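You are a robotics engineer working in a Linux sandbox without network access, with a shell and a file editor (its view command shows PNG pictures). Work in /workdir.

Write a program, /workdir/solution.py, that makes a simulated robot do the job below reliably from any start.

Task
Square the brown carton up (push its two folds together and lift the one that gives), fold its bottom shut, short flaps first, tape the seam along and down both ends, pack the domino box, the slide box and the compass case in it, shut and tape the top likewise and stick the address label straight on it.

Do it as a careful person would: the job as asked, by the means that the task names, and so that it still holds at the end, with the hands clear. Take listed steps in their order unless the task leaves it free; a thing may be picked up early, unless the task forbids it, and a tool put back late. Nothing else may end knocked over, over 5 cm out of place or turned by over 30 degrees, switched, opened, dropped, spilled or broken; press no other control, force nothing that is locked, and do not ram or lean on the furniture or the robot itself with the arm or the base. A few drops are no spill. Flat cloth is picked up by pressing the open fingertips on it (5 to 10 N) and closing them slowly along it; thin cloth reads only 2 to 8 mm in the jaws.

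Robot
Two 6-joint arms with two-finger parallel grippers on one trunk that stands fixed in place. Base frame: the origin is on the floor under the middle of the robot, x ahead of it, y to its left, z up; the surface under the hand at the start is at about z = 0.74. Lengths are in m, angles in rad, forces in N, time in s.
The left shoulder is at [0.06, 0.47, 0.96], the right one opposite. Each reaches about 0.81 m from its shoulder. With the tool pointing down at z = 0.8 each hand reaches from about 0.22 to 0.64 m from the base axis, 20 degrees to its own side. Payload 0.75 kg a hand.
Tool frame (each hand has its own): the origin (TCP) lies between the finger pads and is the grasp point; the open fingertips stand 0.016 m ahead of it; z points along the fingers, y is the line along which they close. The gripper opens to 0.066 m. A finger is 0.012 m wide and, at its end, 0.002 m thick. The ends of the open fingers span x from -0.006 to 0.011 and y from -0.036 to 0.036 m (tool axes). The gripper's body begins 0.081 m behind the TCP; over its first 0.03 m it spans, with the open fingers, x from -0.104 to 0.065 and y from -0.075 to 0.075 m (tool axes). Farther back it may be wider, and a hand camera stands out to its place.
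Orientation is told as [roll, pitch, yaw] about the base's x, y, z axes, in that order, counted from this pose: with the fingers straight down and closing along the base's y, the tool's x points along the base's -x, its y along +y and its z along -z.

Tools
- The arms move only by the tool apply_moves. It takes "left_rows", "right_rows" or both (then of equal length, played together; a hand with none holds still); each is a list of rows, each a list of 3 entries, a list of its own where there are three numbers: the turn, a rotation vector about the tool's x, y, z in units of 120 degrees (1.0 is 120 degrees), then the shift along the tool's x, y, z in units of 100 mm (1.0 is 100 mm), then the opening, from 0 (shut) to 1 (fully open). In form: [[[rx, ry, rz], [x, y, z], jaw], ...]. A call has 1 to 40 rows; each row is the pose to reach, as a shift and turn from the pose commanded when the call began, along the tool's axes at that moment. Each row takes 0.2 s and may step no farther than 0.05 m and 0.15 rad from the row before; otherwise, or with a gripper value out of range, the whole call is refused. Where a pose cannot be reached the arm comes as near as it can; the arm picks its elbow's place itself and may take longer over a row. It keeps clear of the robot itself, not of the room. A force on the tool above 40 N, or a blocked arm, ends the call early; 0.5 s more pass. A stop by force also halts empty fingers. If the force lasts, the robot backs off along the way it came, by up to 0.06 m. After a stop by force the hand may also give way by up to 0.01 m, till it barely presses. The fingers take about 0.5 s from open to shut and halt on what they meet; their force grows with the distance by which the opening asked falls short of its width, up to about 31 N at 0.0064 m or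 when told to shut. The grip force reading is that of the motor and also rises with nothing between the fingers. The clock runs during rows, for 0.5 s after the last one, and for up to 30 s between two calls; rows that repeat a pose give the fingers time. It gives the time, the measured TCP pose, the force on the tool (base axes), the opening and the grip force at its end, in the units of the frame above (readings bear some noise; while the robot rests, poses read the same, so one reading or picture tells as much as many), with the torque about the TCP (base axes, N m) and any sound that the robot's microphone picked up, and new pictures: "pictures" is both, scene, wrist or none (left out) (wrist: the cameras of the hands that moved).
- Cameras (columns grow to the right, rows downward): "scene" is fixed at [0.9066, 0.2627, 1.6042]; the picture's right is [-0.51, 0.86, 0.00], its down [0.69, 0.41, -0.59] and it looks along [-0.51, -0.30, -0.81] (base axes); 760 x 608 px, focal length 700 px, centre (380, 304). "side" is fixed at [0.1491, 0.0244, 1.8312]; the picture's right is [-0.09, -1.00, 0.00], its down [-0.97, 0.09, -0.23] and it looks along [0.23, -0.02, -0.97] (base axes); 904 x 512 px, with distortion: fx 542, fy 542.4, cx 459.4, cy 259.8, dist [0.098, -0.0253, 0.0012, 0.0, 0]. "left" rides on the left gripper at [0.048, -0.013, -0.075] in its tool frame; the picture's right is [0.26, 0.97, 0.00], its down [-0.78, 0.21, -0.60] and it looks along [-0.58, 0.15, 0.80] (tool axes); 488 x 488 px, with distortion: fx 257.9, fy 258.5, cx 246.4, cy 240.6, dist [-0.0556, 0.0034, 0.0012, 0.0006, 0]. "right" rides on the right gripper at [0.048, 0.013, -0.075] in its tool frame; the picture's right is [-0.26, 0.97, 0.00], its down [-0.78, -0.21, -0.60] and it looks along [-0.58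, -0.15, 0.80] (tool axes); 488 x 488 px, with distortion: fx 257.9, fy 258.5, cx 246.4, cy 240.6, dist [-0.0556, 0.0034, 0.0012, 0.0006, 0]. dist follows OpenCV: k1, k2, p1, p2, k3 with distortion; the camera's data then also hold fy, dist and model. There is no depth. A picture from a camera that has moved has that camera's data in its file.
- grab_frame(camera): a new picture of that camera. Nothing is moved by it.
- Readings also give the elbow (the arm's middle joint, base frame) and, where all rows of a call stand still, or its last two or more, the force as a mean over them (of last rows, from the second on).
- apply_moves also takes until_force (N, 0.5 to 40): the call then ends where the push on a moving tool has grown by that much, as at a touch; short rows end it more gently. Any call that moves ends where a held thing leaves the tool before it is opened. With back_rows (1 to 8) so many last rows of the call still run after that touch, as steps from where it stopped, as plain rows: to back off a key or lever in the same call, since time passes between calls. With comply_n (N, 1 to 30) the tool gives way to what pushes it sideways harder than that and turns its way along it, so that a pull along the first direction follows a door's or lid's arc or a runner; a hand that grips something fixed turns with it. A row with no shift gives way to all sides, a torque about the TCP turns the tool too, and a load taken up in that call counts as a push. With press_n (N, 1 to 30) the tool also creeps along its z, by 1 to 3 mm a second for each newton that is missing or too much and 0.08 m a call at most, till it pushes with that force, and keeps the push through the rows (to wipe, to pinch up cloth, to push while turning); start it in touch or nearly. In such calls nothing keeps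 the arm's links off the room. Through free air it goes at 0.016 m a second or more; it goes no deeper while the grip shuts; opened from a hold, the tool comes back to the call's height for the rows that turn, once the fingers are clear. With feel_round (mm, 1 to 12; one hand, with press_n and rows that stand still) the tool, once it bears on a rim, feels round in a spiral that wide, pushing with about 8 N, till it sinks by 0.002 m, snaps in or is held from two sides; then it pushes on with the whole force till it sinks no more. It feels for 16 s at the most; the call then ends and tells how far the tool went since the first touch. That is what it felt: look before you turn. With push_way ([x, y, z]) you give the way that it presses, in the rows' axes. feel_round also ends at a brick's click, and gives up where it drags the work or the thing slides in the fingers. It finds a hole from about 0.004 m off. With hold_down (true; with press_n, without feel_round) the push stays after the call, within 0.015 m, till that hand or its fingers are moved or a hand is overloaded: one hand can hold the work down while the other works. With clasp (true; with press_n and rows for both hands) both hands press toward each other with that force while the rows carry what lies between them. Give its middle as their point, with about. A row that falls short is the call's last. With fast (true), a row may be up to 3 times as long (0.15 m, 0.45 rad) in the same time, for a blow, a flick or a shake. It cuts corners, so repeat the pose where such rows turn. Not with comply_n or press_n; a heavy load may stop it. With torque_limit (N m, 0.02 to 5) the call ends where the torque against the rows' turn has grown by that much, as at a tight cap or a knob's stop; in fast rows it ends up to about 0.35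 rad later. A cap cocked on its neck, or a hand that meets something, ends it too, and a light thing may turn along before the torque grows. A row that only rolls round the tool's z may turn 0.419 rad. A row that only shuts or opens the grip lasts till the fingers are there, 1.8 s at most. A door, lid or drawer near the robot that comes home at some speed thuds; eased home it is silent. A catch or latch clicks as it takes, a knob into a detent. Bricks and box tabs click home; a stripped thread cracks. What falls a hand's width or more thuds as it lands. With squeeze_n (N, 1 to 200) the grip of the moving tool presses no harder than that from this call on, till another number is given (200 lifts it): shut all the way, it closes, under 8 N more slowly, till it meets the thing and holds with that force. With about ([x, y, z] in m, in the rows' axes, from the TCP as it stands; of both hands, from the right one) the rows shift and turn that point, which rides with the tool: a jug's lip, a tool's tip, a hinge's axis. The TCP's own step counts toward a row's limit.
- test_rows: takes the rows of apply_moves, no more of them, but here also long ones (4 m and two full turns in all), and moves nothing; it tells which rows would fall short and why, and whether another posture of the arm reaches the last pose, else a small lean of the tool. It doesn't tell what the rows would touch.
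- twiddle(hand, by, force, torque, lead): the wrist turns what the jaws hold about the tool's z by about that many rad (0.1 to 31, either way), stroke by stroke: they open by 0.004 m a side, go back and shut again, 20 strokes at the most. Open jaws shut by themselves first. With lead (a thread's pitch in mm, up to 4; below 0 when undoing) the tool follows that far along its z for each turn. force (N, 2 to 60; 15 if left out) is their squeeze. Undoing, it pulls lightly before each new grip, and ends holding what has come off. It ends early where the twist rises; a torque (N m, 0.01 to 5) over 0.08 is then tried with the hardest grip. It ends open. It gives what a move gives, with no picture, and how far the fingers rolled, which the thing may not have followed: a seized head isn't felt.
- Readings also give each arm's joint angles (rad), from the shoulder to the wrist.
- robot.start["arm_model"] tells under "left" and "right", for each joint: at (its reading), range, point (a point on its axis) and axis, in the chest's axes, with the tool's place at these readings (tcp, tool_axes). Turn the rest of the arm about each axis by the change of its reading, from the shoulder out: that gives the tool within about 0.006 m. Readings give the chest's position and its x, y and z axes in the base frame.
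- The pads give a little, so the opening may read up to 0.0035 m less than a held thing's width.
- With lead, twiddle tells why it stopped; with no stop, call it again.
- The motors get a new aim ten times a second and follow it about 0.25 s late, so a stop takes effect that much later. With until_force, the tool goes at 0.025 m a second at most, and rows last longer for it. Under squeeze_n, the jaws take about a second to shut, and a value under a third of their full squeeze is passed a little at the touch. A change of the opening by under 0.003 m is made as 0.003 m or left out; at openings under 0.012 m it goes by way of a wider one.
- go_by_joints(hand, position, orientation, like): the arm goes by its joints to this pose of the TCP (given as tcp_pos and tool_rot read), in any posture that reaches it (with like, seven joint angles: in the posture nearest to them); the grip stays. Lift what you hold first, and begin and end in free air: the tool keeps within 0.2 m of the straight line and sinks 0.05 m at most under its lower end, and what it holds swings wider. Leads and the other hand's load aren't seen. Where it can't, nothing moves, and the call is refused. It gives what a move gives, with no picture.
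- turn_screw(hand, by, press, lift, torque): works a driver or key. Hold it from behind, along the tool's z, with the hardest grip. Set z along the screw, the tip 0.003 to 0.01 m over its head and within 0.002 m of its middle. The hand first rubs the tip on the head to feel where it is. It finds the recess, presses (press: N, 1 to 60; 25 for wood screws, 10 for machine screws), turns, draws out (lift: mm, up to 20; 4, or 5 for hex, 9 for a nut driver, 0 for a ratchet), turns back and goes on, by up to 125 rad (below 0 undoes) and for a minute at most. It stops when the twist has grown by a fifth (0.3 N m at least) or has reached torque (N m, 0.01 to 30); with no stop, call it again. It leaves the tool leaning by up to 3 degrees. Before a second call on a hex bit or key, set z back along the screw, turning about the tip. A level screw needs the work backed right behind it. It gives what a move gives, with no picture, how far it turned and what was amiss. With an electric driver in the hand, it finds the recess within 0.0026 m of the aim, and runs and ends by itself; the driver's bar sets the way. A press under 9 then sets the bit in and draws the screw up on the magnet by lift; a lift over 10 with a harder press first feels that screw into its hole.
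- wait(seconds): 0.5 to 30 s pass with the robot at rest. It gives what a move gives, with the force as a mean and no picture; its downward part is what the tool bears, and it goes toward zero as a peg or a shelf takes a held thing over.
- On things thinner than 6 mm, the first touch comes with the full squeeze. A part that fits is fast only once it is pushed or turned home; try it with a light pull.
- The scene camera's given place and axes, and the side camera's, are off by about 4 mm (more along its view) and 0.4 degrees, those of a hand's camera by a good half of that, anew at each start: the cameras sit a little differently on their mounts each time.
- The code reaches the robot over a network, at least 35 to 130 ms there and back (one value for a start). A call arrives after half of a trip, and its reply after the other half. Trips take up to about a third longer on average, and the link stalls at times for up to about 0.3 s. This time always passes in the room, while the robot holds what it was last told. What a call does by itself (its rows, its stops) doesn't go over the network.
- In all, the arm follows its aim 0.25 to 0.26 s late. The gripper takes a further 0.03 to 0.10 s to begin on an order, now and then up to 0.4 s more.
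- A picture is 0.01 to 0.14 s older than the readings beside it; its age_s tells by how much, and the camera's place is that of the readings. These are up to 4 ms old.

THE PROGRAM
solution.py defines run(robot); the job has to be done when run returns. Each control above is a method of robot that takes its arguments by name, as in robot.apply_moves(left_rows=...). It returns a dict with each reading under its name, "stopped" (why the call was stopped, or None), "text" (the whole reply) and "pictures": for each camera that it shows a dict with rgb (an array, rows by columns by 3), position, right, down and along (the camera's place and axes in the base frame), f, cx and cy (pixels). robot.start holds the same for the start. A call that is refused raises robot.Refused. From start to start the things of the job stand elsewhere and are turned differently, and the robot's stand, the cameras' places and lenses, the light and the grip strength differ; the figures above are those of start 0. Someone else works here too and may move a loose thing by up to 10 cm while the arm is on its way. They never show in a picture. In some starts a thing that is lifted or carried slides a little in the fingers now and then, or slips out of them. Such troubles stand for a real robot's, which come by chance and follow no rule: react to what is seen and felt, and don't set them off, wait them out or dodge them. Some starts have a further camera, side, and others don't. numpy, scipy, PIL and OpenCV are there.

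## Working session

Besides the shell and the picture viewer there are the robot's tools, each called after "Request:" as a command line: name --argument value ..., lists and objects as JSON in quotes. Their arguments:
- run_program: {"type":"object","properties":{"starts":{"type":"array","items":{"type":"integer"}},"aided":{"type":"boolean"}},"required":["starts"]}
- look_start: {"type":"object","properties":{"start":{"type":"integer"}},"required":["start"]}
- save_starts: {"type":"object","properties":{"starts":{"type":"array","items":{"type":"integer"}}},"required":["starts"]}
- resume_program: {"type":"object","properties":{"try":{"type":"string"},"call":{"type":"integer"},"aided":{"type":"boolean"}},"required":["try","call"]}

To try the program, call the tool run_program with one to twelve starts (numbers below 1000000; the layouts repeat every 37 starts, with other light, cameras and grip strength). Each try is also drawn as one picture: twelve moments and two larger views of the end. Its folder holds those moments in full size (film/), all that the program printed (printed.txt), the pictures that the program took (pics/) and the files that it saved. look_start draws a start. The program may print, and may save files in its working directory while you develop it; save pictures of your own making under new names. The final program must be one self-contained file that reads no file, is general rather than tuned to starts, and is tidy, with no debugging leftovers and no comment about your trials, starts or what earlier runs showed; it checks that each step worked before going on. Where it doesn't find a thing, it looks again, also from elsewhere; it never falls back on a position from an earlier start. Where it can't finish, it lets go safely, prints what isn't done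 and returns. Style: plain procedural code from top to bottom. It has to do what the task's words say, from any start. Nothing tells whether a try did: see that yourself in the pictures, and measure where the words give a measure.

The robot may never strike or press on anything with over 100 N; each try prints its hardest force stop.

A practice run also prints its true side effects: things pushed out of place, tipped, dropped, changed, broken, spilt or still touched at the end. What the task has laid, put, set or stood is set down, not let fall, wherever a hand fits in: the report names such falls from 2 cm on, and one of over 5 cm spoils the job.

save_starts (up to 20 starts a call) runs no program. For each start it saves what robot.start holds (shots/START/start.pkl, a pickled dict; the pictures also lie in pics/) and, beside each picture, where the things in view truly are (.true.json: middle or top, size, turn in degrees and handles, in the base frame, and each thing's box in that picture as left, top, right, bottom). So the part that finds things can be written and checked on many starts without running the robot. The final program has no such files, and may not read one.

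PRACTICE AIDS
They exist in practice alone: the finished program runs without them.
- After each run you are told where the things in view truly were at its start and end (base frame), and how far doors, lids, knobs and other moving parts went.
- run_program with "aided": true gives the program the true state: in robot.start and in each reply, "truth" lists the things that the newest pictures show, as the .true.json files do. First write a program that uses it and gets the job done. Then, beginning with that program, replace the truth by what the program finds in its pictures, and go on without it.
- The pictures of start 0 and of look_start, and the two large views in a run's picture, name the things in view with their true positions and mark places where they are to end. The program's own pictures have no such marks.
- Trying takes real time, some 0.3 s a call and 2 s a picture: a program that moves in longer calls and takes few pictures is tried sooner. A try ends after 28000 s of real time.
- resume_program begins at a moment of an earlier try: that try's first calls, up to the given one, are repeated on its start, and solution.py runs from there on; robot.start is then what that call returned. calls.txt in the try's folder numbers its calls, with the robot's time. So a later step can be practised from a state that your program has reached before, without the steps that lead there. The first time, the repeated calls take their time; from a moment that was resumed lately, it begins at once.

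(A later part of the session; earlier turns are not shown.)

```bash
cd /workdir/dev; cat p8_tape.py
```

```text
# ------------------------------------------------ turning the carton about

CORNER = np.array([LENGTH / 2 + CARD, BREADTH / 2 + CARD])


def round_edge(point, out, up, lean, roll, back=0.0):
    """Open jaws astride an edge of the carton; the fingers lean from along the edge (0) to square on it (90 degrees)."""
    a = np.radians(lean)
    return tip(point + (back - 0.033 + 0.006 * abs(np.cos(a))) * out, frame(-out * np.sin(a) - up * np.cos(a), roll * np.cross(up, out)))


def turn_carton(place, yaw):
    """Take the carton by two opposite edges and slide it to a place, with its seam at this yaw."""
    goal = planar(*place, yaw - ALONG, deck()[2, 3])

    def way():
        return [between(deck(), goal, t) for t in np.linspace(0, 1, int(gap(deck(), goal)[1] / 0.2) + 3)]

    def prepare():
        paths = []
        for hand in HANDS:
            point, out, options = np.r_[-SIGN[hand] * CORNER[::-1], -0.022], -SIGN[hand] * unit(X + Y), []
            for lean, roll in [(lean, roll) for lean in (20, 30, 40, 55) for roll in (1, -1)]:
                H, off_ = round_edge(point, out, Z, lean, roll), shifted(round_edge(point, out, Z, lean, roll, 0.025), 0.02 * Z)
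                if any(clearance(hand, q, S['things']['carton'], 1, first=14) > 0.006 for q in postures(hand, deck() @ H)):
                    options.append([deck() @ off_] + [T @ H for T in way()] + [goal @ off_])
            paths.append(enter(hand, options, obstacles(['carton']), 1))
        return paths

    for _ in range(3):
        distance, angle = gap(deck(), goal)
        if distance < 0.012 and angle < 0.06:
            return
        paths, start = meet_carton(prepare), deck()
        holds_ = [inv(start) @ path[1] for path in paths]
        move(*(path[1] for path in paths), step=0.008)
        for T in way():
            force = 6 * T[:3, :3] @ unit(np.r_[CORNER[::-1], 0])
            move(*(T @ H for H in holds_), forces={'left': -force, 'right': force}, step=0.012, angle=0.06, rows=4)
        push(left=np.zeros(3), right=np.zeros(3))
        move(*(goal @ inv(start) @ path[0] for path in paths), step=0.012)
        note_carton(goal @ inv(start) @ S['carton'])
        find_carton((1,) + (6,) * 8)
    raise Failed('the carton does not turn')


def turn_over():
    """Clasp the carton by two opposite edges and roll it about its diagonal onto its bottom."""
    slant = np.arctan2(CORNER[1], CORNER[0])
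    goal = planar(*SITE, slant, TABLE + 0.078 + CARD)

    def way():
        start = deck() @ pose([0, 0, -0.078], turn(-slant * Z))
        middle = planar(*(start[:2, 3] + SITE) / 2, 0, 0.98)
        rise, sink = ([(T, 0), (shifted(T, 0.03 * Z), 0), (between(shifted(T, (0.98 - T[2, 3]) * Z), middle, 0.4), 0.6)] for T in (start, goal))
        return [(T, 0, k) for T, k in rise] + [(middle, a, 1) for a in range(0, 181, 15)] + [(T, 180, k) for T, k in sink[::-1]]

    def clasp(hand, roll, T, rolled, share, back=0.0):
        out = rot(Y, rolled) @ turn((slant - np.pi / 4) * Z) @ (-SIGN[hand] * Y)
        lean = 50 + 40 * share
        return T @ round_edge(-SIGN[hand] * np.linalg.norm(CORNER) * Y, out, rot(Y, rolled) @ Z, lean if rolled < 90 else 180 - lean, roll, back)

    def prepare():
        return [enter(hand, [[clasp(hand, roll, *way()[0], 0.04)] + [clasp(hand, roll, *stage) for stage in way()]
                             + [clasp(hand, roll, *way()[-1], 0.04)] for roll in (1, -1)], obstacles(['carton']), 1) for hand in HANDS]

    if S['carton'][2, 2] < 0:
        return
    glance()
    clear_zone(site_zone())
    paths, stages = meet_carton(prepare), way()
    S['guesses'] = [(goal @ pose(R=rot(Y, 180)) @ inv(stages[0][0]) @ S['carton'], S['shape'])]
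    move(*(path[1] for path in paths), step=0.008)
    for first, last in ((0, 0), (1, 1), (2, 2), (3, 3), (4, 15), (16, 16), (17, 17), (18, 18)):
        force = 6 * stages[last][0][:3, 1]
        move(*(path[first + 1:last + 2] for path in paths), forces={'left': -force, 'right': force}, step=0.012, angle=0.08,
             rows=4 if first == last else 2)
    peek()  # DEV
    push(left=np.zeros(3), right=np.zeros(3))
    move(*(path[-1] for path in paths), step=0.012)
    note_carton(*S['guesses'][0])
    find_carton((1,) + (6,) * 8)


# ------------------------------------------------------------------ taping

ROLLER, RADIUS = np.array([0.141, -0.05, 0]), 0.0125
END = LENGTH / 2 + CARD + RADIUS - 0.001
# How the hand holds the gun: the TCP in the gun's frame, then the gun's swing, twist and roll between the fingers.
GUN_HUNG = np.array([-0.063, -0.017, -0.012, np.radians(47), 0, 0])
GUN_PLATE = np.array([[x, y, z] for x, y in ((-0.024, 0.012), (0.075, 0.012), (0.147, -0.045), (0.141, -0.058), (-0.024, -0.04))
                      for z in (-0.028, -0.025)])
GUN_BALLS = np.array([[x, -0.017, 0, 0.018] for x in np.arange(-0.14, -0.03, 0.025)]
                     + [[*corner, 0.024] for corner in drum(0.036, 0.0085, 0.032, -0.008, 0.008).reshape(9, -1, 3)[:, :2].reshape(-1, 3)]
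                     + [[x, y, z, 0.017] for x, y in ((0.10, -0.03), (0.125, -0.025), (0.137, -0.046)) for z in (-0.014, 0.014)]
                     + [[x, -0.038, -0.027, 0.012] for x in np.arange(-0.02, 0.1, 0.025)])


def gun_grip(grasp):
    return pose(grasp[:3], turn(-grasp[4] * Z) @ turn(-grasp[3] * Y) @ turn(grasp[5] * X) @ GUN_GRASP[:3, :3])


def load_gun(grasp):
    G = inv(gun_grip(grasp))
    S['grasp'], S['point']['right'] = grasp, apply(G, ROLLER)
    S['load']['right'] = np.c_[apply(G, GUN_BALLS[:, :3]), GUN_BALLS[:, 3]]
    S['weight']['right'] = (apply(G, [0.02, 0, 0]), 3.4)


def see_gun(twist):
    """Note how the gun lies between the fingers, given about how far it is twisted. Gives its twist in degrees."""
    check(width('right') > 0.012, 'the tape gun has slipped out of the hand')
    T, views = tool('right'), look(*fixed_cameras(), 'right')
    *fixed, own = [v['T'] for v in views]
    expected = np.r_[S['grasp'][:4], np.radians(twist), 0]

    def fit(change, doubt, windows):
        x, spread, counts = refine(views, lambda x: (shifted(T, x[6:]) @ inv(gun_grip(x[:6])))[None],
                                   silhouette(KINDS['tape gun'][1] + [(GUN_PLATE, None)]), np.r_[expected + change, 0, 0, 0],
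                                   doubt + [0.003] * 3, windows + [12, 8, 5, 3, 3], lambda x: fixed + [shifted(own, x[6:])])
        report_gun(views, x[:6], spread, counts)  # DEV
        return counts[:, 0].sum() / (counts[:, 1].sum() + 20), x[:6]

    best = fit(0, [0.005, 0.0015, 0.003, 0.025, 0.05, 0.015], [16])
    for change in (0, [0.015, 0, 0, 0, 0, 0], [-0.015, 0, 0, 0, 0, 0], [0.012, 0, 0.02, 0, 0, 0], [0, 0, 0, -0.15, 0, 0]):
        if best[0] < 0.4:
            share, grasp = fit(change, [0.006, 0.002, 0.006, 0.06, 0.06, 0.02], [24])
            best = (share, grasp) if share > best[0] + 0.05 else best
    load_gun(best[1] if best[0] > 0.25 else expected)
    return np.degrees(S['grasp'][4])


def rolling(s, z, lean, twist, x=0.0):
    """Tool pose with the gun's roller at s along the seam and z over the deck; the gun leans the way that it goes.

    Twisted backward, the gun tips over a finger's edge and so loses some of its swing."""
    a = np.radians(lean)
    R = np.column_stack([[0, -np.sin(a), -np.cos(a)], [0, -np.cos(a), np.sin(a)], -X])
    swing_ = S['grasp'][3] + 0.9 * np.radians(min(twist + 1, 0))
    return deck() @ pose([x, s, z] - R @ ROLLER, R) @ gun_grip(np.r_[S['grasp'][:3], swing_, np.radians(twist), S['grasp'][5]])


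def plan_seam():
    stages = [(-0.15, 0.03, 12, 0), (-0.14, -0.042, 0, 0), (-0.105, 0, 0, 8), (-0.105, 0.02, 20, 3), (0, 0.005, 20, 3),
              (0.135, 0, 20, 3), (0.132, 0, 64, 0), (0.11, -0.05, 62, -7), (0.15, -0.05, 34, -6)]
    return rate('right', [rolling(*stage) for stage in stages], obstacles(['carton']), None)


def take_gun():
    """Take the gun by its handle and let it swing down against the hand."""
    _, *arc = approach('right', 'tape gun', plan_gun, 0.8)
    move(right=arc[0], step=0.015)
    settle(right=arc[0])
    squeeze('right', SQUEEZE['tape gun'], 8)
    check(holds('right', 0.022), 'the tape gun is not between the fingers')
    move(right=arc[1:], step=0.012)
    squeeze('right', FULL, 3)
    note_held('right', 'tape gun', None)
    load_gun(GUN_HUNG)
    move(right=shifted(arc[-1], 0.04 * Z))
    see_gun(0)
    log('  seam', plan_seam()[0])  # DEV
    check(np.all(np.abs(S['grasp'] - GUN_HUNG)[:4] < [0.015, 0.01, 0.01, 0.12]) and plan_seam()[1] is not None,
          'the tape gun does not hang as it should')


def put_gun():
    """Set the gun down where it was, roller first, and let it swing flat."""
    gun = S['home'] if gap(S['home'], S['rest']['tape gun'])[0] < 0.025 else S['rest']['tape gun']
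    mark, q, (above, *arc) = plan_gun(shifted(gun, gun[:3, :3] @ np.maximum((S['grasp'] - GUN_HUNG)[:3] * [1, 0, 1], [-1, 0, 0])))
    check(q is not None, 'the tape gun can not be put back')
    travel('right', nearest('right', shifted(arc[-1], 0.03 * Z), q[-1]), None, 0.015)
    move(right=arc[-1], step=0.012)
    squeeze('right', SQUEEZE['tape gun'], 2)
    move(right=arc[-2:1:-1], step=0.012)
    unload('right')
    note_thing('tape gun', gun)
    move(right=arc[1::-1], step=0.008)
    settle(right=arc[0])
    release('right', 0.8)
    move(right=above, step=0.02)
    find_thing('tape gun', look(*fixed_cameras(), 'right'), [(gun[:2, 3], 0.1)])


def roll_to(s, z, lean, twist, along=0.0, down=0.0, **options):
    """Move the roller to a place on its track, pressing along the seam and down with these forces."""
    move(right=rolling(s, z, lean, twist), forces={'right': along * deck()[:3, 1] - down * Z}, **{'step': 0.005, 'angle': 0.05, **options})
    gun_truth('%4.0f %4.0f %2.0f %4.1f F%.1f' % (1000 * s, 1000 * z, lean, twist, along + down))  # DEV


def hold_flaps():
    """Press both long flaps shut with the left hand's fingers, one on each side of the seam."""
    def prepare():
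        paths = [[deck() @ tip([0, 0.01, z], rot(Z, -swing_) @ frame(rot(X, -lean) @ -Z, -X)) for z in (0.075, 0.03, 0.003)]
                 for lean, swing_ in ((55, 0), (52, 15))]
        return [enter('left', paths, obstacles(['carton']), 1, 0.008)]

    (path,) = meet_carton(prepare)
    move(left=path[1:], step=0.008)
    push(left=-20 * Z)
    set_flaps(upper_flaps()[:2], [90, 90])
    see_carton((1,) + (1,) * 8)


def hold_beside():
    """Shift the left hand from the seam to the far flap, out of the gun's way."""
    move(left=shifted(aimed('left'), 0.025 * Z + 0.03 * deck()[:3, 1]), forces={'left': np.zeros(3)}, rows=4)
    path = enter('left', [[deck() @ tip([0.058, 0.03, z], frame(rot(Y, 52) @ -Z, Y)) for z in (0.028, 0.003)]], obstacles(['carton']), 0, 0.008)
    move(left=path[1], step=0.008)
    push(left=-20 * Z)


def tape_far_end():
    """Press the roller on the far end till the tape takes, and roll it up. Gives the force that this took.

    Pressing on an end twists the gun in the fingers by about a degree for each newton."""
    roll_to(-0.138, -0.04, 0, 0, step=0.012)
    settle(0.002, right=rolling(-0.138, -0.04, 0, 0))
    listen()
    for k, force in enumerate((4, 5, 6, 7)):
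        roll_to(-END, 0.0015 * k - 0.04, 0, force, force, rows=3)
        if 'rip' in listen():
            break
    roll_to(-END, -0.027, 0, force + 1, force + 1)
    roll_to(-END, -0.001, 0, force + 1, force + 1)
    check('rip' in listen(), 'the tape does not take on the far end')
    return force


def tape_along():
    """Take the roller over the far edge, find the tape's end there, and roll along the seam."""
    roll_to(-END - 0.002, 0, 0, 3, rows=5)
    roll_to(-END - 0.002, 0.012, 6, 2.5)
    roll_to(-0.12, 0.02, 14, 2.5)
    roll_to(-0.105, 0.02, 20, 2.5)
    sounds = listen()
    for s in (-0.104, -0.115, -0.125):
        roll_to(s, RADIUS, 20, 2.5, down=8, rows=5)
        roll_to(-0.056, RADIUS, 20, 2.5, down=8)
        heard_ = listen()
        sounds += heard_
        if 'rip' in heard_:
            break
    hold_beside()
    roll_to(0.06, RADIUS, 20, 3, down=8, step=0.006)
    sounds += listen()
    roll_to(0.105, RADIUS, 20, 3, down=8, step=0.006)
    roll_to(0.134, RADIUS, 20, 3, down=7, step=0.004)
    last = listen()
    check('rip' in last and 'snap' not in sounds + last, 'the tape does not run along the seam')


def tape_near_end(force):
    """Meet the near end below its edge, press till the tape is heard to go on, roll down and tip the blade on."""
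    roll_to(0.133, 0.004, 20, 0, rows=4)
    roll_to(0.133, 0.004, 64, -1, step=0.007)
    twist = see_gun(-1)
    mark('near')  # DEV
    roll_to(0.133, -0.013, 64, twist)
    settle(0.002, 2, right=rolling(0.133, -0.013, 64, twist))
    roll_to(END, -0.013, 63, twist, -3, rows=4)
    roll_to(END, -0.013, 62, -2, -force, rows=4)
    for k in range(4):
        for z in (0.005 * k - 0.014, -0.028):
            roll_to(END, z, 62, 0.5 - force, -force - k / 2, rows=3)
        sounds = listen()
        if 'rip' in sounds:
            break
    check('rip' in sounds and 'snap' not in sounds, 'the tape does not go on down the near end')
    for z in (-0.038, -0.048, -0.04):
        roll_to(END, z, 60, 0.5 - force, -force - k / 2 - 0.5)
    for lean in (46, 38, 33, 29, 25, 21):
        roll_to(END + 0.0002 * (60 - lean), -0.04, lean, 1 - force, 3 - force, angle=0.04)
        if 'snap' in listen():
            break
    log('  CUT', lean, k, force)  # DEV
    roll_to(0.15, -0.04, 36, -4)
    roll_to(0.14, 0.05, 45, -4, step=0.008)


def lay_tape():
    """Lay one strip up the far end, along the seam and down the near end."""
    hold_flaps()
    q = plan_seam()[1]
    check(q is not None, 'the tape gun does not reach the seam')
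    travel('right', q[0], None, 0.012)
    see_gun(0)
    mark('wall')  # DEV
    force = tape_far_end()
    tape_along()
    tape_near_end(min(force + 2, 7))
    move(left=shifted(aimed('left'), 0.05 * Z + 0.03 * deck()[:3, 0]), right=rolling(0.05, 0.09, 45, -4), forces={'left': np.zeros(3)}, rows=4)
    see_gun(-3)


def turn_for_taping():
    glance()
    clear_zone(site_zone())
    turn_carton(site(), TURNED)


def tape_seam():
    turn_for_taping()
    take_gun()
    lay_tape()
    put_gun()
    find_carton((1,) + (3,) * 8)
    keep('tape', pack_views(look(*fixed_cameras(), *HANDS)))  # DEV
    check(np.all(S['shape'][upper_flaps()[:2] - 3] > np.radians(80)), 'the tape does not hold the flaps down')
```

```bash
cd /workdir/dev; cat p9_job.py; cat p4_start.py
```

```text
# ---------------------------------------------------- packing and labelling

def in_carton(name):
    """Look down into the open carton for the colour of a box."""
    middle, hand = S['carton'][:3, 3], hand_for(S['rest'][name][:3, 3])
    enter(hand, [[camera_on(hand, middle + [0, -SIGN[hand] * y, 0.33], middle, rot(Z, a) @ X)] for y in (0.02, 0.07) for a in range(0, 360, 45)],
          obstacles(), 1, 0.02)
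    (v,), points = look(hand), apply(deck(), lattice((-0.065, 0.065), (-0.1, 0.1), -0.055, 40))
    share = np.mean(LIDS[name](sample(cv2.GaussianBlur(v['rgb'], (0, 0), 1.5), project(v, points))) & ~behind_arms(v, points))
    log('  IN', name, round(share, 2))  # DEV
    keep('in', pack_views([v]))  # DEV
    return share > 0.04


def pack_box(name):
    across, along, foot, tilt = STOWAGE[name]

    def prepare():
        T = deck() @ pose([across, along, 0], rot(X, tilt))
        T[2, 3] = foot + BOXES[name][0][2]
        T = T @ box_grasp(name, 0.043 - across, 28)
        return [enter(hand, [[shifted(T, (0.95 - foot) * Z), T]], obstacles(['carton']), None, 0.015)]

    glance()
    clear_zone(site_zone())
    park(HANDS[hand_for(S['place'][name][:3, 3]) == 'left'])
    hand = take_box(name, lambda T: plan_packing(name, T))
    ((above, T),) = meet_carton(prepare, (1,) + (4,) * 8)
    settle(**{hand: above})
    check_box(hand)
    for height in (0.08, 0.03, 0):
        move(**{hand: shifted(T, height * Z)}, step=0.012)
        settle(**{hand: shifted(T, height * Z)}, tries=1)
    peek(name)  # DEV
    unload(hand)
    release(hand, 1)
    move(**{hand: above}, step=0.02)
    peek(name)  # DEV
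    check(in_carton(name), 'the %s is not in the carton' % name)
    S['done'].append(name)


def pack():
    for name in STOWAGE:
        if name not in S['done']:
            if off_site():
                turn_carton(SITE, ALONG)
            pack_box(name)
    park()


def pinching(F, x, z, pitch, roll):
    """Tool pose that holds the label by its front end; F has its x along the label."""
    return F @ tip([x, 0, z], frame(rot(Y, pitch) @ X, roll * Z))


def see_label(roll):
    """Where the fingers hold the label (along, across, turn, droop), or None if it isn't between them."""
    T, views = tool('left'), look(*fixed_cameras(), 'left')

    def held(x):
        return (T @ inv(planar(*x[:3], 0) @ pinching(np.eye(4), 0, 0, -np.degrees(x[3]), roll)) @ pose(R=rot(Z, -90)))[None]

    grasp, _, counts = refine(views, held, silhouette(KINDS['label'][1][:1]), [-0.034, 0, 0, 0.1], [0.006, 0.006, 0.15, 0.1], [20, 12, 8, 5, 3])
    t = true_pose('label'); H = held(grasp)[0]  # DEV
    log('  LABEL', np.round(grasp * [1000, 1000, 57.3, 57.3], 1), ' '.join('%d/%d' % tuple(c) for c in counts), *([np.round(1000 * (H[:3, 3] - t['centre'] - off())), round(np.degrees(yaw_of(H)) - t['yaw'], 1)] if t else []))  # DEV
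    keep('label', pack_views(views))  # DEV
    return grasp if is_seen(counts) else None


def take_label():
    """Pinch the end of the label that stands out of the feeder and pull it off."""
    def plan(T):
        F, blocks, options = T @ pose(R=rot(Z, 90)), obstacles(['label']), []
        for start, aside in ((-0.08, 0), (-0.068, 22), (-0.068, -22)):
            stages = ((start, 0, 0), (-0.034, 0, 0), (-0.05, 0.003, 0), (-0.08, 0.01, aside / 2), (-0.12, 0.03, aside), (-0.12, 0.08, aside))
            paths = [[pinching(F @ pose(R=rot(Z, a)), x, z, 25, roll) for x, z, a in stages] for roll in (1, -1)]
            options.append(choose('left', paths, blocks, 0.3))
        return max(options, key=lambda option: min(option[0], 0.1))

    for _ in range(3):
        path = approach('left', 'label', plan, 0.3)
        roll = np.sign(path[0][2, 1])
        settle(left=path[0])
        move(left=path[1], step=0.006)
        settle(0.001, left=path[1])
        grip(left=0, rest=5)
        move(left=path[2:5], step=0.004)
        move(left=path[5], step=0.015)
        if see_label(roll) is not None:
            S['roll'] = roll
            note_held('left', 'label', np.array([[0.002, 0, z, 0.033] for z in (0.04, 0.065)]))
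            return
        grip(left=0.3)
    raise Failed('the label does not come off its feeder')


def stick_label():
    """Lay the label beside the seam and along it, far end first, and press it on."""
    def spot():
        return deck() @ pose([0.038, 0, 0.002], rot(Z, -90))

    def laying(along=-0.034, across=0.0, turned=0.0, droop=0.0):
        reach = LABEL[1] - along
        arc = [pinching(spot() @ planar(LABEL[1] - reach * np.cos(a), across, turned, reach * np.sin(a)), 0, 0, pitch, roll)
               for a, pitch in zip(np.radians([43, 30, 20, 11]), (35, 33, 31, 30))]
        return [shifted(arc[0], 0.035 * Z), shifted(arc[0], 0.008 * Z)] + arc

    park('right')
    if 'left' not in S['held']:
        check('label' in S['place'], 'the label is not in its feeder')
        turn_for_taping()
        take_label()
    roll = S['roll']
    mark('label')  # DEV
    meet_carton(lambda: [enter('left', [laying()], obstacles(['carton']), None)], (1,) + (1,) * 8)
    grasp = see_label(roll)
    check(grasp is not None, 'the label has slipped out of the hand')
    path = laying(*grasp)
    unload('left')
    move(left=path[:2], step=0.01)
    settle(0.001, left=path[1])
    move(left=path[2:], step=0.004)
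    peek('label')  # DEV
    P = spot()
    dab = enter('right', [[P @ tip([0.036, 0, z], frame(rot(X, lean) @ -Z, roll * X)) for z in (0.03, 0)]
                          for lean in (20, 35) for roll in (1, -1)], obstacles(['carton']), 0)[1]
    move(right=dab, step=0.006)
    push(right=-6 * Z)
    grip(left=0.1)
    move(left=shifted(aimed('left'), 0.002 * Z - 0.02 * P[:3, 0]), step=0.003)
    move(left=shifted(aimed('left'), 0.04 * Z - 0.03 * P[:3, 0]), step=0.006)
    park('left')
    for x, y in [(x, y) for x in (-0.011, -0.061) for y in (0, 0.022, -0.022)]:
        T = shifted(dab, P[:3, :3] @ [x, y, -0.001])
        move(right=[shifted(aimed('right'), 0.012 * Z), shifted(T, 0.012 * Z)], jaws={'right': 0.42}, forces={'right': np.zeros(3)}, step=0.012)
        move(right=T, forces={'right': -6 * Z}, rows=4)
    move(right=shifted(aimed('right'), 0.05 * Z), forces={'right': np.zeros(3)}, step=0.01)
    find_carton((1,) + (1,) * 8)
    peek('label')  # DEV


def tidy_up():
    """Put the tape gun back where it belongs."""
    glance()
    home, gun = S['home'], S['place']['tape gun']
    if np.any(np.greater(gap(home, gun), [0.025, 0.3])):
        zone = np.vstack([thing_balls('tape gun', between(gun, home, t), 0.012) for t in (0.5, 1)])
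        shift = next((d for d in np.arange(0, 0.1, 0.01) if cdist([SITE + [0, d]], zone[:, :2]).min() > 0.165), 0.1)
        if shift > 0:
            turn_carton(SITE + [0, shift], TURNED)
        shift_gun(home)
        check(np.all(np.less(gap(home, S['place']['tape gun']), [0.035, 0.42])), 'the tape gun is not back in its place')
    park()


# ----------------------------------------------------------------- the job

def back_off(hand):
    """Take a hand a little away from what it touches, by the way that has the most room."""
    T, blocks, other = aimed(hand), obstacles(), other_arm(hand)
    ways = [-T[:3, 2], Z - T[:3, 2], Z] + [rot(Z, a) @ X + up * Z for a in range(0, 360, 45) for up in (0.2, 1)]
    paths = [follow(hand, [shifted(T, d * unit(way + 1e-6)) for d in (0.015, 0.035, 0.06)]) for way in ways]
    path = max((path for path in paths if path), default=None,
               key=lambda path: sum(min(clearance(hand, q, blocks, None, other), 0.02) for q in path))
    if path:
        move(**{hand: fk(hand, path[-1])}, step=0.01)


def let_go():
    """Ease off, take the hands away from what they touch and put back what they carry."""
    for hand in HANDS:
        resync(hand)
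        if width(hand) < 0.012 and S['held'].get(hand) != 'label':
            unload(hand)
    for hand in free_hands():
        release(hand, min(1, width(hand) / 0.066 + 0.3))
    for hand in [*S['load'], *free_hands()]:
        back_off(hand)
    for hand in free_hands():
        park(hand)
    for hand, name in list(S['held'].items()):
        if name == 'tape gun':
            put_gun()
        elif name in BOXES:
            put_box(hand, S['rest'][name])


def take_stock():
    """Look anew at the carton, and at the other things: any of them may have been dropped or moved."""
    shapes, standing = [S['shape']], abs(S['carton'][2, 2]) > 0.9
    for angles in ((0, 0, 0, 0), (0, 0, 70, 0), (27, 27, 90, 90), (53, 53, 90, 90), (90, 90, 90, 90)) if standing else ():
        shapes.append(S['shape'].copy())
        shapes[-1][upper_flaps() - 3] = np.radians(angles)
    find_carton((8,) + (6,) * 8, S['guesses'] + [(S['carton'], shape) for shape in shapes[1:]], standing)
    for name in [name for name in S['rest'] if name != 'label' and name not in S['done']]:
        if name in BOXES and name not in S['place'] and S['carton'][2, 2] < -0.9 and in_carton(name):
            S['done'].append(name)
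        else:
            park()
            middle = S['place'].get(name, S['rest'][name])[:2, 3]
            find_thing(name, look(*fixed_cameras(), *HANDS), [(middle, 0.1), (middle, 0.25), (SITE, 0.3)])


def persist(step):
    """Do a step; after a mishap let go, look at how things are and go on from there."""
    S['guesses'] = []
    for attempt in range(6):
        try:
            if attempt:
                let_go()
            if attempt and 'home' in S:
                take_stock()
            return step()
        except Failed as trouble:
            print('Trouble:', trouble)
            log('TROUBLE', attempt, str(trouble)[:90], '@', ' '.join('%s:%d' % (f.name, f.lineno) for f in traceback.extract_tb(trouble.__traceback__)[1:] if f.name not in ('check', 'play', 'move', 'swing')), '#%d' % S['n']); look(*fixed_cameras()); show('carton', 'box', 'gun', 'case', 'address')  # DEV
    raise Failed('too many mishaps')


STEPS = [('finding the carton', learn_arms), ('finding the other things', find_things), ('making room', make_room),
         ('squaring the carton', square_up), ('standing it up', stand_up), ('folding its bottom', shut_flaps),
         ('turning it', turn_for_taping), ('taping its bottom', tape_seam), ('turning it over', turn_over), ('packing', pack),
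         ('folding its top', shut_flaps), ('turning it again', turn_for_taping), ('taping its top', tape_seam),
         ('labelling', stick_label), ('putting the tape gun back', tidy_up)]


# ----------------------------------------------------------- getting ready

def begin(robot):
    LINK.update(robot=robot, last=robot.start)
    for name, picture in robot.start['pictures'].items():
        if name not in LINK.get('without', ()):  # DEV
            S['cal'][name] = np.zeros(18 if name in HANDS else 6)
    for hand in HANDS:
        S['mount'][hand] = view(hand, robot.start['pictures'][hand])['told']
        S['jaw'][hand] = 1.0
        resync(hand)
    S['things']['board'] = ([pose([0.74, 0, 0.84], rot(Y, 30))], [np.array([0.07, 0.4, 0.2])])
    S['things']['unknown'] = ([pose([0.5, 0, TABLE])], [np.array([0.3, 0.7, 0.08])])


def survey_postures(hand, target, count):
    """Postures that show the target to the hand's camera and differ as much as can be."""
    rng, blocks, other, found = np.random.default_rng(1), obstacles(), other_arm(hand), []
    for _ in range(20000):
        eye = target + rng.uniform([-0.2, -0.22, 0.17], [0.12, 0.22, 0.36])
        T = camera_on(hand, eye, target + rng.uniform(-0.05, 0.05, 3) * [1, 1, 0], rng.normal(size=3))
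        found += [q for q in postures(hand, T) if margin(q) > 0.2 and q[4] > 0.35 and abs(q[3]) < 1.7
                  and clearance(hand, q, blocks, 1, other) > 0.025]
        if len(found) >= 150:
            break
    check(len(found) > count, 'the %s camera can not be brought to the carton' % hand)
    spaced = np.array(found) / np.std(found, 0)
    chosen = [0]
    while len(chosen) < count:
        chosen.append(cdist(spaced, spaced[chosen]).min(1).argmax())
    return sorted((found[k] for k in chosen), key=lambda q: q[5] + q[3])


def sight_flat_carton():
    """The fixed cameras' pictures of the flat carton, its place, and points on its face."""
    fixed = look(*fixed_cameras())
    *place, match = find_flat_carton(fixed)
    if match < 0.3:
        watch(np.array([0.42, 0, TABLE]), distance=0.42)
        *place, match = find_flat_carton(fixed + look(*HANDS))
        park()
    log('flat', np.array(place), match)  # DEV
    check(match > 0.15, 'the flat carton is not to be seen')
    face = apply(planar(*place), lattice((-0.14, 0.14), (-0.08, 0.08), 0.008))
    for v in fixed:
        balance([v], face, CARD_COLOUR)
    return fixed, np.array(place), face


def learn_arms():
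    """Find the flat carton and calibrate both arms and all cameras on it."""
    park()
    fixed, place, _ = sight_flat_carton()
    groups, places, todo = [fixed], [place], list(HANDS)
    while todo:
        own = []
        for q in survey_postures(todo[0], np.r_[places[-1][:2], TABLE], 11):
            travel(todo[0], q)
            own += look(todo[0])
        park(todo[0])
        fixed, place, face = sight_flat_carton()
        if np.all(np.abs(place - places[-1]) < [0.009, 0.009, 0.04]):
            balance(own, face, CARD_COLOUR)
            groups[-1] += own
            todo.pop(0)
        else:
            check(len(groups) < 4, 'the carton does not stay in place')
            groups.append(fixed)
            places.append(place)
    places, spread, counts = calibrate(groups, places, [40, 30, 20, 10, 5, 3, 3])
    log(places, ' '.join('%d/%d' % tuple(c) for c in counts), *[np.r_[np.degrees(S['cal'][h][:6]), S['cal'][h][6:9] * 1000].round(1) for h in HANDS], sep='\n')  # DEV
    check(counts[:, 0].sum() > 0.5 * counts[:, 1].sum(), 'the cameras do not agree about the carton')
    note_carton(lying(*places[-1], FLAT[0]), FLAT)
    note_offset(places[-1])  # DEV


def map_table(views):
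    """Outline of the part of the table that is seen, as the planes of its sides."""
    cell, middle = 0.01, np.array([0.45, 0.0])
    seen = sum(level_map(v, colour_votes(v, is_table), middle, 0.7, TABLE, cell) for v in views) > 0.5
    seen[:, :int((0.2 - middle[0] + 0.7) / cell)] = False
    cells = np.argwhere(cv2.morphologyEx(seen.astype(np.uint8), cv2.MORPH_OPEN, np.ones((4, 4))))[:, ::-1] * cell - 0.7 + middle
    feet = np.vstack([block_corners(*S['things'][name]).reshape(-1, 3)[:, :2] for name in KINDS])
    within = np.all((cells > feet.min(0) - 0.15) & (cells < feet.max(0) + 0.15), 1)
    S['table'] = ConvexHull(np.vstack([cells[within], feet])).equations


def find_things():
    views = look(*fixed_cameras(), *HANDS)
    for name in KINDS:
        side = -1 if name in ('tape gun', 'compass case') else 1
        find_thing(name, views, [(np.array([0.42, s * 0.3]), 0.28) for s in (side, -side)])
    del S['things']['unknown']
    S['home'] = S['place']['tape gun']
    map_table(views)
    keep('things', pack_views(views))  # DEV


def find_thing(name, views, regions):
    """Look for a thing in these regions (middle, reach); failing that, again from elsewhere."""
    for attempt in range(3):
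        for middle, reach in regions:
            T = fit_thing(name, views, middle, reach)
            if T is not None:
                if name in BOXES and name in S['place'] and T[:3, 0] @ S['place'][name][:3, 0] < 0:
                    T = T @ pose(R=rot(Z, 180))
                note_thing(name, T)
                return T
        check(attempt < 2, 'the %s is not to be seen' % name)
        middle = regions[0][0]
        hand = hand_for(middle)
        park(hand) if attempt else watch(np.r_[middle, TABLE], [hand], 0.3)
        views, regions = look(*fixed_cameras(), hand), [(middle, reach + 0.08) for middle, reach in regions]


def hand_for(point):
    return HANDS[int(point[1] < 0)]


def glance():
    """Note things that have been moved."""
    views = look(*fixed_cameras())
    for name, T in list(S['place'].items()):
        seen = fit_thing(name, views, T[:2, 3], 0.13)
        if seen is not None and gap(seen, T)[0] > 0.012:
            note_thing(name, seen)
            note_moved(name, T)


def note_moved(name, before):
    """Where someone else has put the gun is where it belongs from then on."""
    if name == 'tape gun' and gap(before, S['place'][name])[0] > 0.02:
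        S['home'] = S['place'][name]


def approach(hand, name, plan, jaw):
    """Go to the start of a planned path to a thing and look at it; plan anew where it has been moved."""
    for _ in range(4):
        before = S['place'][name]
        mark, q, path = plan(before)
        check(mark > 0, 'the %s hand has no room to take the %s' % (hand, name))
        travel(hand, q[0], jaw, 0.012)
        views = look(*fixed_cameras(), hand)
        now = find_thing(name, views, [(before[:2, 3], 0.13)])
        note_moved(name, before)
        distance, angle = gap(before, now)
        if distance < 0.012 and angle < 0.12:
            close = sharpen(name, views[-1:], now, 0.005 * (name == 'label'))
            note_thing(name, now if close is None else close)
            return [S['place'][name] @ inv(before) @ T for T in path]
    raise Failed('the %s does not stay in place' % name)
```

```bash
cd /workdir/dev; cat p5_carton.py p2t_things.py; cat /tmp/fp.py
```

```text
# ------------------------------------------------------ finding the carton

def note_carton(T, shape=None):
    S['carton'] = T
    if shape is not None:
        S['shape'] = np.array(shape, float)
    S['things']['carton'] = (plates(T, S['shape']), PLATES)


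def on_table(T, lift=0.0, shape=None):
    lowest = block_corners(plates(T, S['shape'] if shape is None else shape), PLATES)[..., 2].min()
    return shifted(T, (TABLE + lift - lowest) * Z)


def fit_carton(views, T, shape, doubt, reach=0.0):
    """Fit the carton's pose, and its shape within the doubt (degrees) about each angle; with a reach, search for it first."""
    lower, upper = (slice(5, 9), slice(1, 5))[::1 if T[2, 2] > 0 else -1]
    doubt = np.array(doubt, float)
    if abs(T[2, 2]) > 0.9:
        doubt[lower] = 0.5 * (shape[lower] < 1)
        doubt[upper][1::2] *= shape[upper][::2].max() < 1.4
    if reach:
        solids = block_corners(plates(T, shape), PLATES) - np.r_[T[:2, 3], TABLE]
        layers = [(v, colour_votes(v, is_card), solids) for v in views if v['name'] not in HANDS]
        x, y, yaw, _ = search(layers, T[:2, 3], reach, np.radians(np.arange(-44, 45, 4)), 0.005)
        T = pose([x, y, T[2, 3]], turn(yaw * Z) @ T[:3, :3])

    def placed(x):
        return pose(T[:3, 3] + x[:3], turn(x[3:6]) @ T[:3, :3])

    sigma = np.r_[0.01, 0.01, 0.0015, 0.008, 0.008, 0.06, np.radians(doubt)]
    x, spread, counts = refine(views, lambda x: plates(placed(x), x[6:]), carton_outline, np.r_[np.zeros(6), shape], sigma,
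                               [16, 12, 8, 5, 3, 3])
    report_carton(views, placed(x), x[6:], spread, counts)  # DEV
    return counts[:, 0].sum() / (counts[:, 1].sum() + 20), placed(x), x[6:]


def flap_support(v, votes, poses, flap):
    """How well a picture bears a flap out: by its edges, and by card where it is and nothing else would be."""
    T, eye = poses[flap], v['T'][:3, 3]
    body, *edges, colour = carton_outline(poses, v, 4)
    own = (body == flap) & (np.abs(edges[0][:, 1] + np.sign(7.5 - flap) * FLAP / 2) > 0.015)
    local, outward, along = (a[own] @ T[:3, :3].T for a in edges)
    pixels, _, found, shown = find_edges(v, local + T[:3, 3], outward, along, colour, 4)
    miss = np.linalg.norm(pixels - project(v, local + T[:3, 3]), axis=1)
    face = apply(T, lattice((-1, 1), (-1, 1), 0, 10) * (PLATES[flap] - 0.005))
    others, pixels = hits(eye, face, np.delete(poses, flap, 0), np.delete(PLATES, flap, 0)).min(1), project(v, face)
    card = sample(votes, pixels) * inside(v, pixels) * (others > 1)
    area = np.where(np.isinf(others), card, np.minimum(card, 0)).sum() * abs(unit(eye - T[:3, 3]) @ T[:3, 2])
    return np.sum(found * np.exp(-(miss / 3) ** 2)) - 0.3 * shown.sum() + area


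def read_flaps(views):
    """Try all angles for each upper flap, and note those that the pictures bear out best."""
    votes = [colour_votes(v, is_card) for v in views]
    for flap in upper_flaps():
        angles, scores = np.r_[np.degrees(S['shape'][flap - 3]), -20:100:4], []
        for angle in angles:
            poses = plates(S['carton'], np.where(np.arange(9) == flap - 3, np.radians(angle), S['shape']))
            scores.append(sum(flap_support(v, seen, poses, flap) for v, seen in zip(views, votes)))
        log('   flap', flap, *['%d:%.0f' % (angles[k], scores[k]) for k in [0, *np.argsort(scores)[:-4:-1]]])  # DEV
        if max(scores) > scores[0] + 6:
            set_flaps([flap], [angles[np.argmax(scores)]])


def free_hands():
    return [hand for hand in HANDS if hand not in S['load']]


def see_carton(doubt=(2,) + (4,) * 8, guesses=(), flaps=False):
    """Look at the carton from where the hands are and note how it is. Gives the share of its edges that were found."""
    views = look(*fixed_cameras(), *free_hands())
    best = fit_carton(views, S['carton'], S['shape'], doubt)
    for T, shape in [(S['carton'], S['shape']), *guesses]:
        if best[0] < (0.7 if guesses else 0.55):
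            best = max(best, fit_carton(views, T, shape, doubt, 0.13), key=lambda fit: fit[0])
    keep('fit', pack_views(views))  # DEV
    if flaps and best[0] > 0.25:
        note_carton(*best[1:])
        read_flaps(views)
        best = fit_carton(views, S['carton'], S['shape'], doubt)
    if best[0] > 0.35:
        note_carton(*best[1:])
    return best[0]


def find_carton(doubt=(6,) + (6,) * 8, guesses=(), flaps=False):
    """Stand back and look at the carton from both sides."""
    for distance in (0.36, 0.45):
        watch(S['carton'][:3, 3], free_hands(), distance)
        if see_carton(doubt, guesses, flaps) > 0.35:
            return
    raise Failed('the carton is not as it should be')


def meet_carton(prepare, doubt=(2,) + (4,) * 8):
    """Let the hands go to the carton and look at it; begin anew where it has been moved. Gives the hands' paths."""
    for _ in range(4):
        before = S['carton']
        paths = prepare()
        if see_carton(doubt) < 0.3:
            find_carton()
            continue
        distance, angle = gap(before, S['carton'])
        if distance < 0.012 and angle < 0.08:
            change = S['carton'] @ inv(before)
            change = planar(*(S['carton'] - planar(0, 0, yaw_of(change)) @ before)[:2, 3], yaw_of(change), 0)
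            return [[change @ T for T in path] for path in paths]
    raise Failed('the carton does not stay in place')


def deck():
    """Frame on the middle of the carton's upper opening: x across it away from the robot, y along it to the left."""
    T = S['carton']
    return pose(T[:3, 3] + (HEIGHT / 2 + CARD / 2) * Z, frame(Z, T[:3, 0] * np.sign(T[:3, 0] @ [-0.5, 1, 0])))


def upper_flaps():
    """Plate numbers of the upper flaps: near, far, right and left."""
    normals = plates(S['carton'], S['shape'])[:4, :3, 2] @ deck()[:3, :2]
    return (4 if S['carton'][2, 2] > 0 else 8) + np.c_[normals.argmin(0), normals.argmax(0)].ravel()


def set_flaps(flaps, angles):
    shape = S['shape'].copy()
    shape[np.array(flaps) - 3] = np.radians(angles)
    note_carton(S['carton'], shape)


def around(*touched):
    """The obstacles without these plates of the carton."""
    poses, halves = obstacles(['carton'])
    return tuple(np.concatenate([a, np.delete(b, touched, 0)]) for a, b in zip((poses, halves), S['things']['carton']))


# -------------------------------------------------------- the other things

def tinted(low, high, least, light=0.12):
    """Test for a range of hues (degrees) with some saturation and brightness."""
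    def colour(rgb):
        h, s, v = hsv(rgb)
        return ((h - low) % 360 < high - low) & (s > least) & (v > light)
    return colour


def is_white(rgb):
    _, s, v = hsv(rgb)
    return (s < 0.17) & (v > 0.6)


def is_slate(rgb):
    return (rgb[..., 2] > 0.93 * rgb[..., 0]) & (rgb[..., 2] > 0.9 * rgb[..., 1]) & (hsv(rgb)[2] < 0.55)


def is_table(rgb):
    r, g, b = np.moveaxis(np.log(rgb + 60), -1, 0)
    return (r - g > 0.07) & (r - g < 0.17) & (g - b > 0.045) & (g - b < 0.15) & (r - g > 0.85 * (g - b))


def cuboid(middle, half, rounding=0.0):
    """Corners of a block whose edges may be rounded."""
    ways = np.array([unit(np.array(w) + 1e-9) for w in np.ndindex(3, 3, 3) if max(w) == 2]) if rounding else np.zeros((1, 3))
    signs = np.array(list(np.ndindex(2, 2, 2))) * 2 - 1
    return (middle + signs[:, None] * (np.subtract(half, rounding) + rounding * ways)).reshape(-1, 3)


def drum(x, y, radius, low, high):
    return np.array([[x + radius * np.cos(a), y + radius * np.sin(a), z] for a in np.radians(np.arange(0, 360, 10)) for z in (low, high)])


BOXES = {'domino box': (np.array([0.0625, 0.026, 0.018]), tinted(85, 165, 0.35)),
         'slide box': (np.array([0.05, 0.0275, 0.018]), tinted(41, 70, 0.45)),
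         'compass case': (np.array([0.035, 0.028, 0.015]), tinted(335, 374, 0.3))}
# Against nothing but card, a lid is known by its hue even where it glares.
LIDS = {'domino box': tinted(85, 165, 0.1, 0.2), 'slide box': tinted(43, 70, 0.2, 0.4), 'compass case': tinted(335, 374, 0.15, 0.25)}
is_blue, is_tape = tinted(195, 240, 0.3), tinted(18, 44, 0.58)
LABEL = np.array([0.031, 0.0475, 0.0001])

# Each thing: the height of its origin over the table, its coloured solids, and the blocks to keep off.
# The gun's x runs from its handle to its roller, the label's y into its feeder.
KINDS = {name: (half[2], [(cuboid(0, half), colour)], [(np.eye(4), half)]) for name, (half, colour) in BOXES.items()}
KINDS['tape gun'] = (0.029, [(drum(0.036, 0.0085, 0.054, -0.024, 0.024), is_tape), (drum(0.036, 0.0085, 0.036, 0, 0.025), is_blue),
                             (cuboid([-0.093, -0.017, 0], [0.06, 0.011, 0.016], 0.006), is_blue)],
                     [(pose([0.036, 0.0085, 0], rot(Z, a)), np.array([0.054, 0.0224, 0.029])) for a in (0, 45, 90, 135)]
                     + [(pose([-0.085, -0.017, -0.006]), np.array([0.07, 0.012, 0.023])),
                        (pose([0.115, -0.035, 0]), np.array([0.04, 0.028, 0.029]))])
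KINDS['label'] = (0.075, [(cuboid(0, LABEL), is_white), (cuboid([0, 0.037, -0.0375], [0.06, 0.055, 0.0365]), is_slate)],
                  [(pose([0, 0.035, -0.0375]), np.array([0.06, 0.059, 0.0375])), (np.eye(4), LABEL)])


def enters(eye, points, hull):
    """Whether the rays to the points go through a convex solid on their way."""
    start, slope = hull.equations[:, :3] @ eye + hull.equations[:, 3], (points - eye) @ hull.equations[:, :3].T
    share = -start / np.where(np.abs(slope) < 1e-12, 1e-12, slope)
    return np.where(slope < 0, share, 0).max(1) < np.where(slope >= 0, share, 0.985).min(1).clip(max=0.985)


def silhouette(parts):
    """The outline function of a body that is made of convex solids. Those without a colour come last and only hide the others."""
    hulls, tests = [ConvexHull(corners) for corners, _ in parts], [test for _, test in parts if test]

    def outline(poses, v, window):
        eye, found = apply(inv(poses[0]), v['T'][:3, 3]), []
        for k, hull in enumerate(hulls[:len(tests)]):
            facing = hull.equations[:, :3] @ eye + hull.equations[:, 3] > 0
            for face, side in zip(*np.nonzero(facing[:, None] & ~facing[hull.neighbors])):
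                a, b = hull.points[np.delete(hull.simplices[face], side)]
                count = int(np.linalg.norm(b - a) / max(0.002, 3 * np.linalg.norm(a - eye) / v['f'][0]) + 0.6)
                out = unit(np.cross(b - a, a - eye))
                out *= np.sign(out @ (a - hull.points.mean(0)))
                found += [np.r_[k, a + (i + 0.5) / count * (b - a), out, unit(b - a)] for i in range(count)]
        kind, local, outward, along = np.split(np.reshape(found, (-1, 10)), [1, 4, 7], 1)
        points = apply(poses[0], local)
        keep = inside(v, project(v, points), 2) & ((points - v['T'][:3, 3]) @ v['T'][:3, 2] > 0.01) & ~behind_arms(v, points)
        for k, hull in enumerate(hulls):
            keep &= (kind[:, 0] == k) | ~enters(eye, local, hull)
        if 'carton' in S['things']:
            keep &= hits(v['T'][:3, 3], points, *S['things']['carton']).min(1) > 1

        def colour(rgb):
            return np.choose(kind[keep].astype(int), [test(rgb) for test in tests])

        return np.zeros(keep.sum(), int), local[keep], outward[keep], along[keep], colour

    return outline


def note_thing(name, T):
    S['place'][name] = T
    S['things'][name] = ([T @ P for P, _ in KINDS[name][2]], [half for _, half in KINDS[name][2]])


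def fit_thing(name, views, centre, reach):
    """Look for a thing within reach of a place on the table; gives its pose, or None."""
    height, parts, _ = KINDS[name]
    layers = [(v, colour_votes(v, colour), [corners + height * Z for corners, own in parts if own is colour])
              for v in views for colour in dict.fromkeys(colour for _, colour in parts)]
    yaws = np.radians(np.arange(0, 180 if name in BOXES else 360, 12))
    x, y, yaw, _ = search(layers, centre, reach, yaws, 0.006)
    x, y, yaw, _ = search(layers, np.array([x, y]), 0.015, yaw + np.radians(np.arange(-12, 13, 3)), 0.003)
    return sharpen(name, views, planar(x, y, yaw, TABLE + height))


def sharpen(name, views, T, rise=0.0):
    """Fit a thing to its edges, at a height that may be off by about `rise`; gives its pose, or None if they aren't there."""
    parts = KINDS[name][1]
    place, spread, counts = refine(views, lambda x: planar(*x)[None], silhouette(parts[:1] if name == 'label' else parts),
                                   [*T[:2, 3], yaw_of(T), T[2, 3]], [0.003 if rise else 0.01] * 2 + [0.15, rise], [10, 5, 4, 3])
    report_thing(name, views, place, spread, counts)  # DEV
    if spread[:2].max() < 0.002 and is_seen(counts):
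        return planar(*place)


def is_seen(counts):
    """Whether some camera has found enough of the edges that it should see."""
    found, shown = counts.T
    return np.any((found > 20) & (found > 0.45 * shown))
exec(open('/workdir/dev/sim.py').read())
S.update(pickle.load(open('/workdir/runs/085_start6/mark_2.pkl','rb')))
from scipy.spatial import HalfspaceIntersection
H=HalfspaceIntersection(S['table'],np.array([0.45,0.])); P=H.intersections; print(np.round(P[ConvexHull(P).vertices],2).tolist())
site_,zone=choose_flat_site(); zone=np.vstack([zone,site_zone()]); keep_off=balls_over(flat_place(), [FOLD, HEIGHT / 2 + FLAP], 0.012)
gun=S['place']['tape gun']; print(site_[:2,3],gun[:2,3],S['place']['compass case'][:2,3])
goal=free_place('tape gun', np.vstack([zone, keep_off]), ['compass case']); print(goal[:2,3])
```

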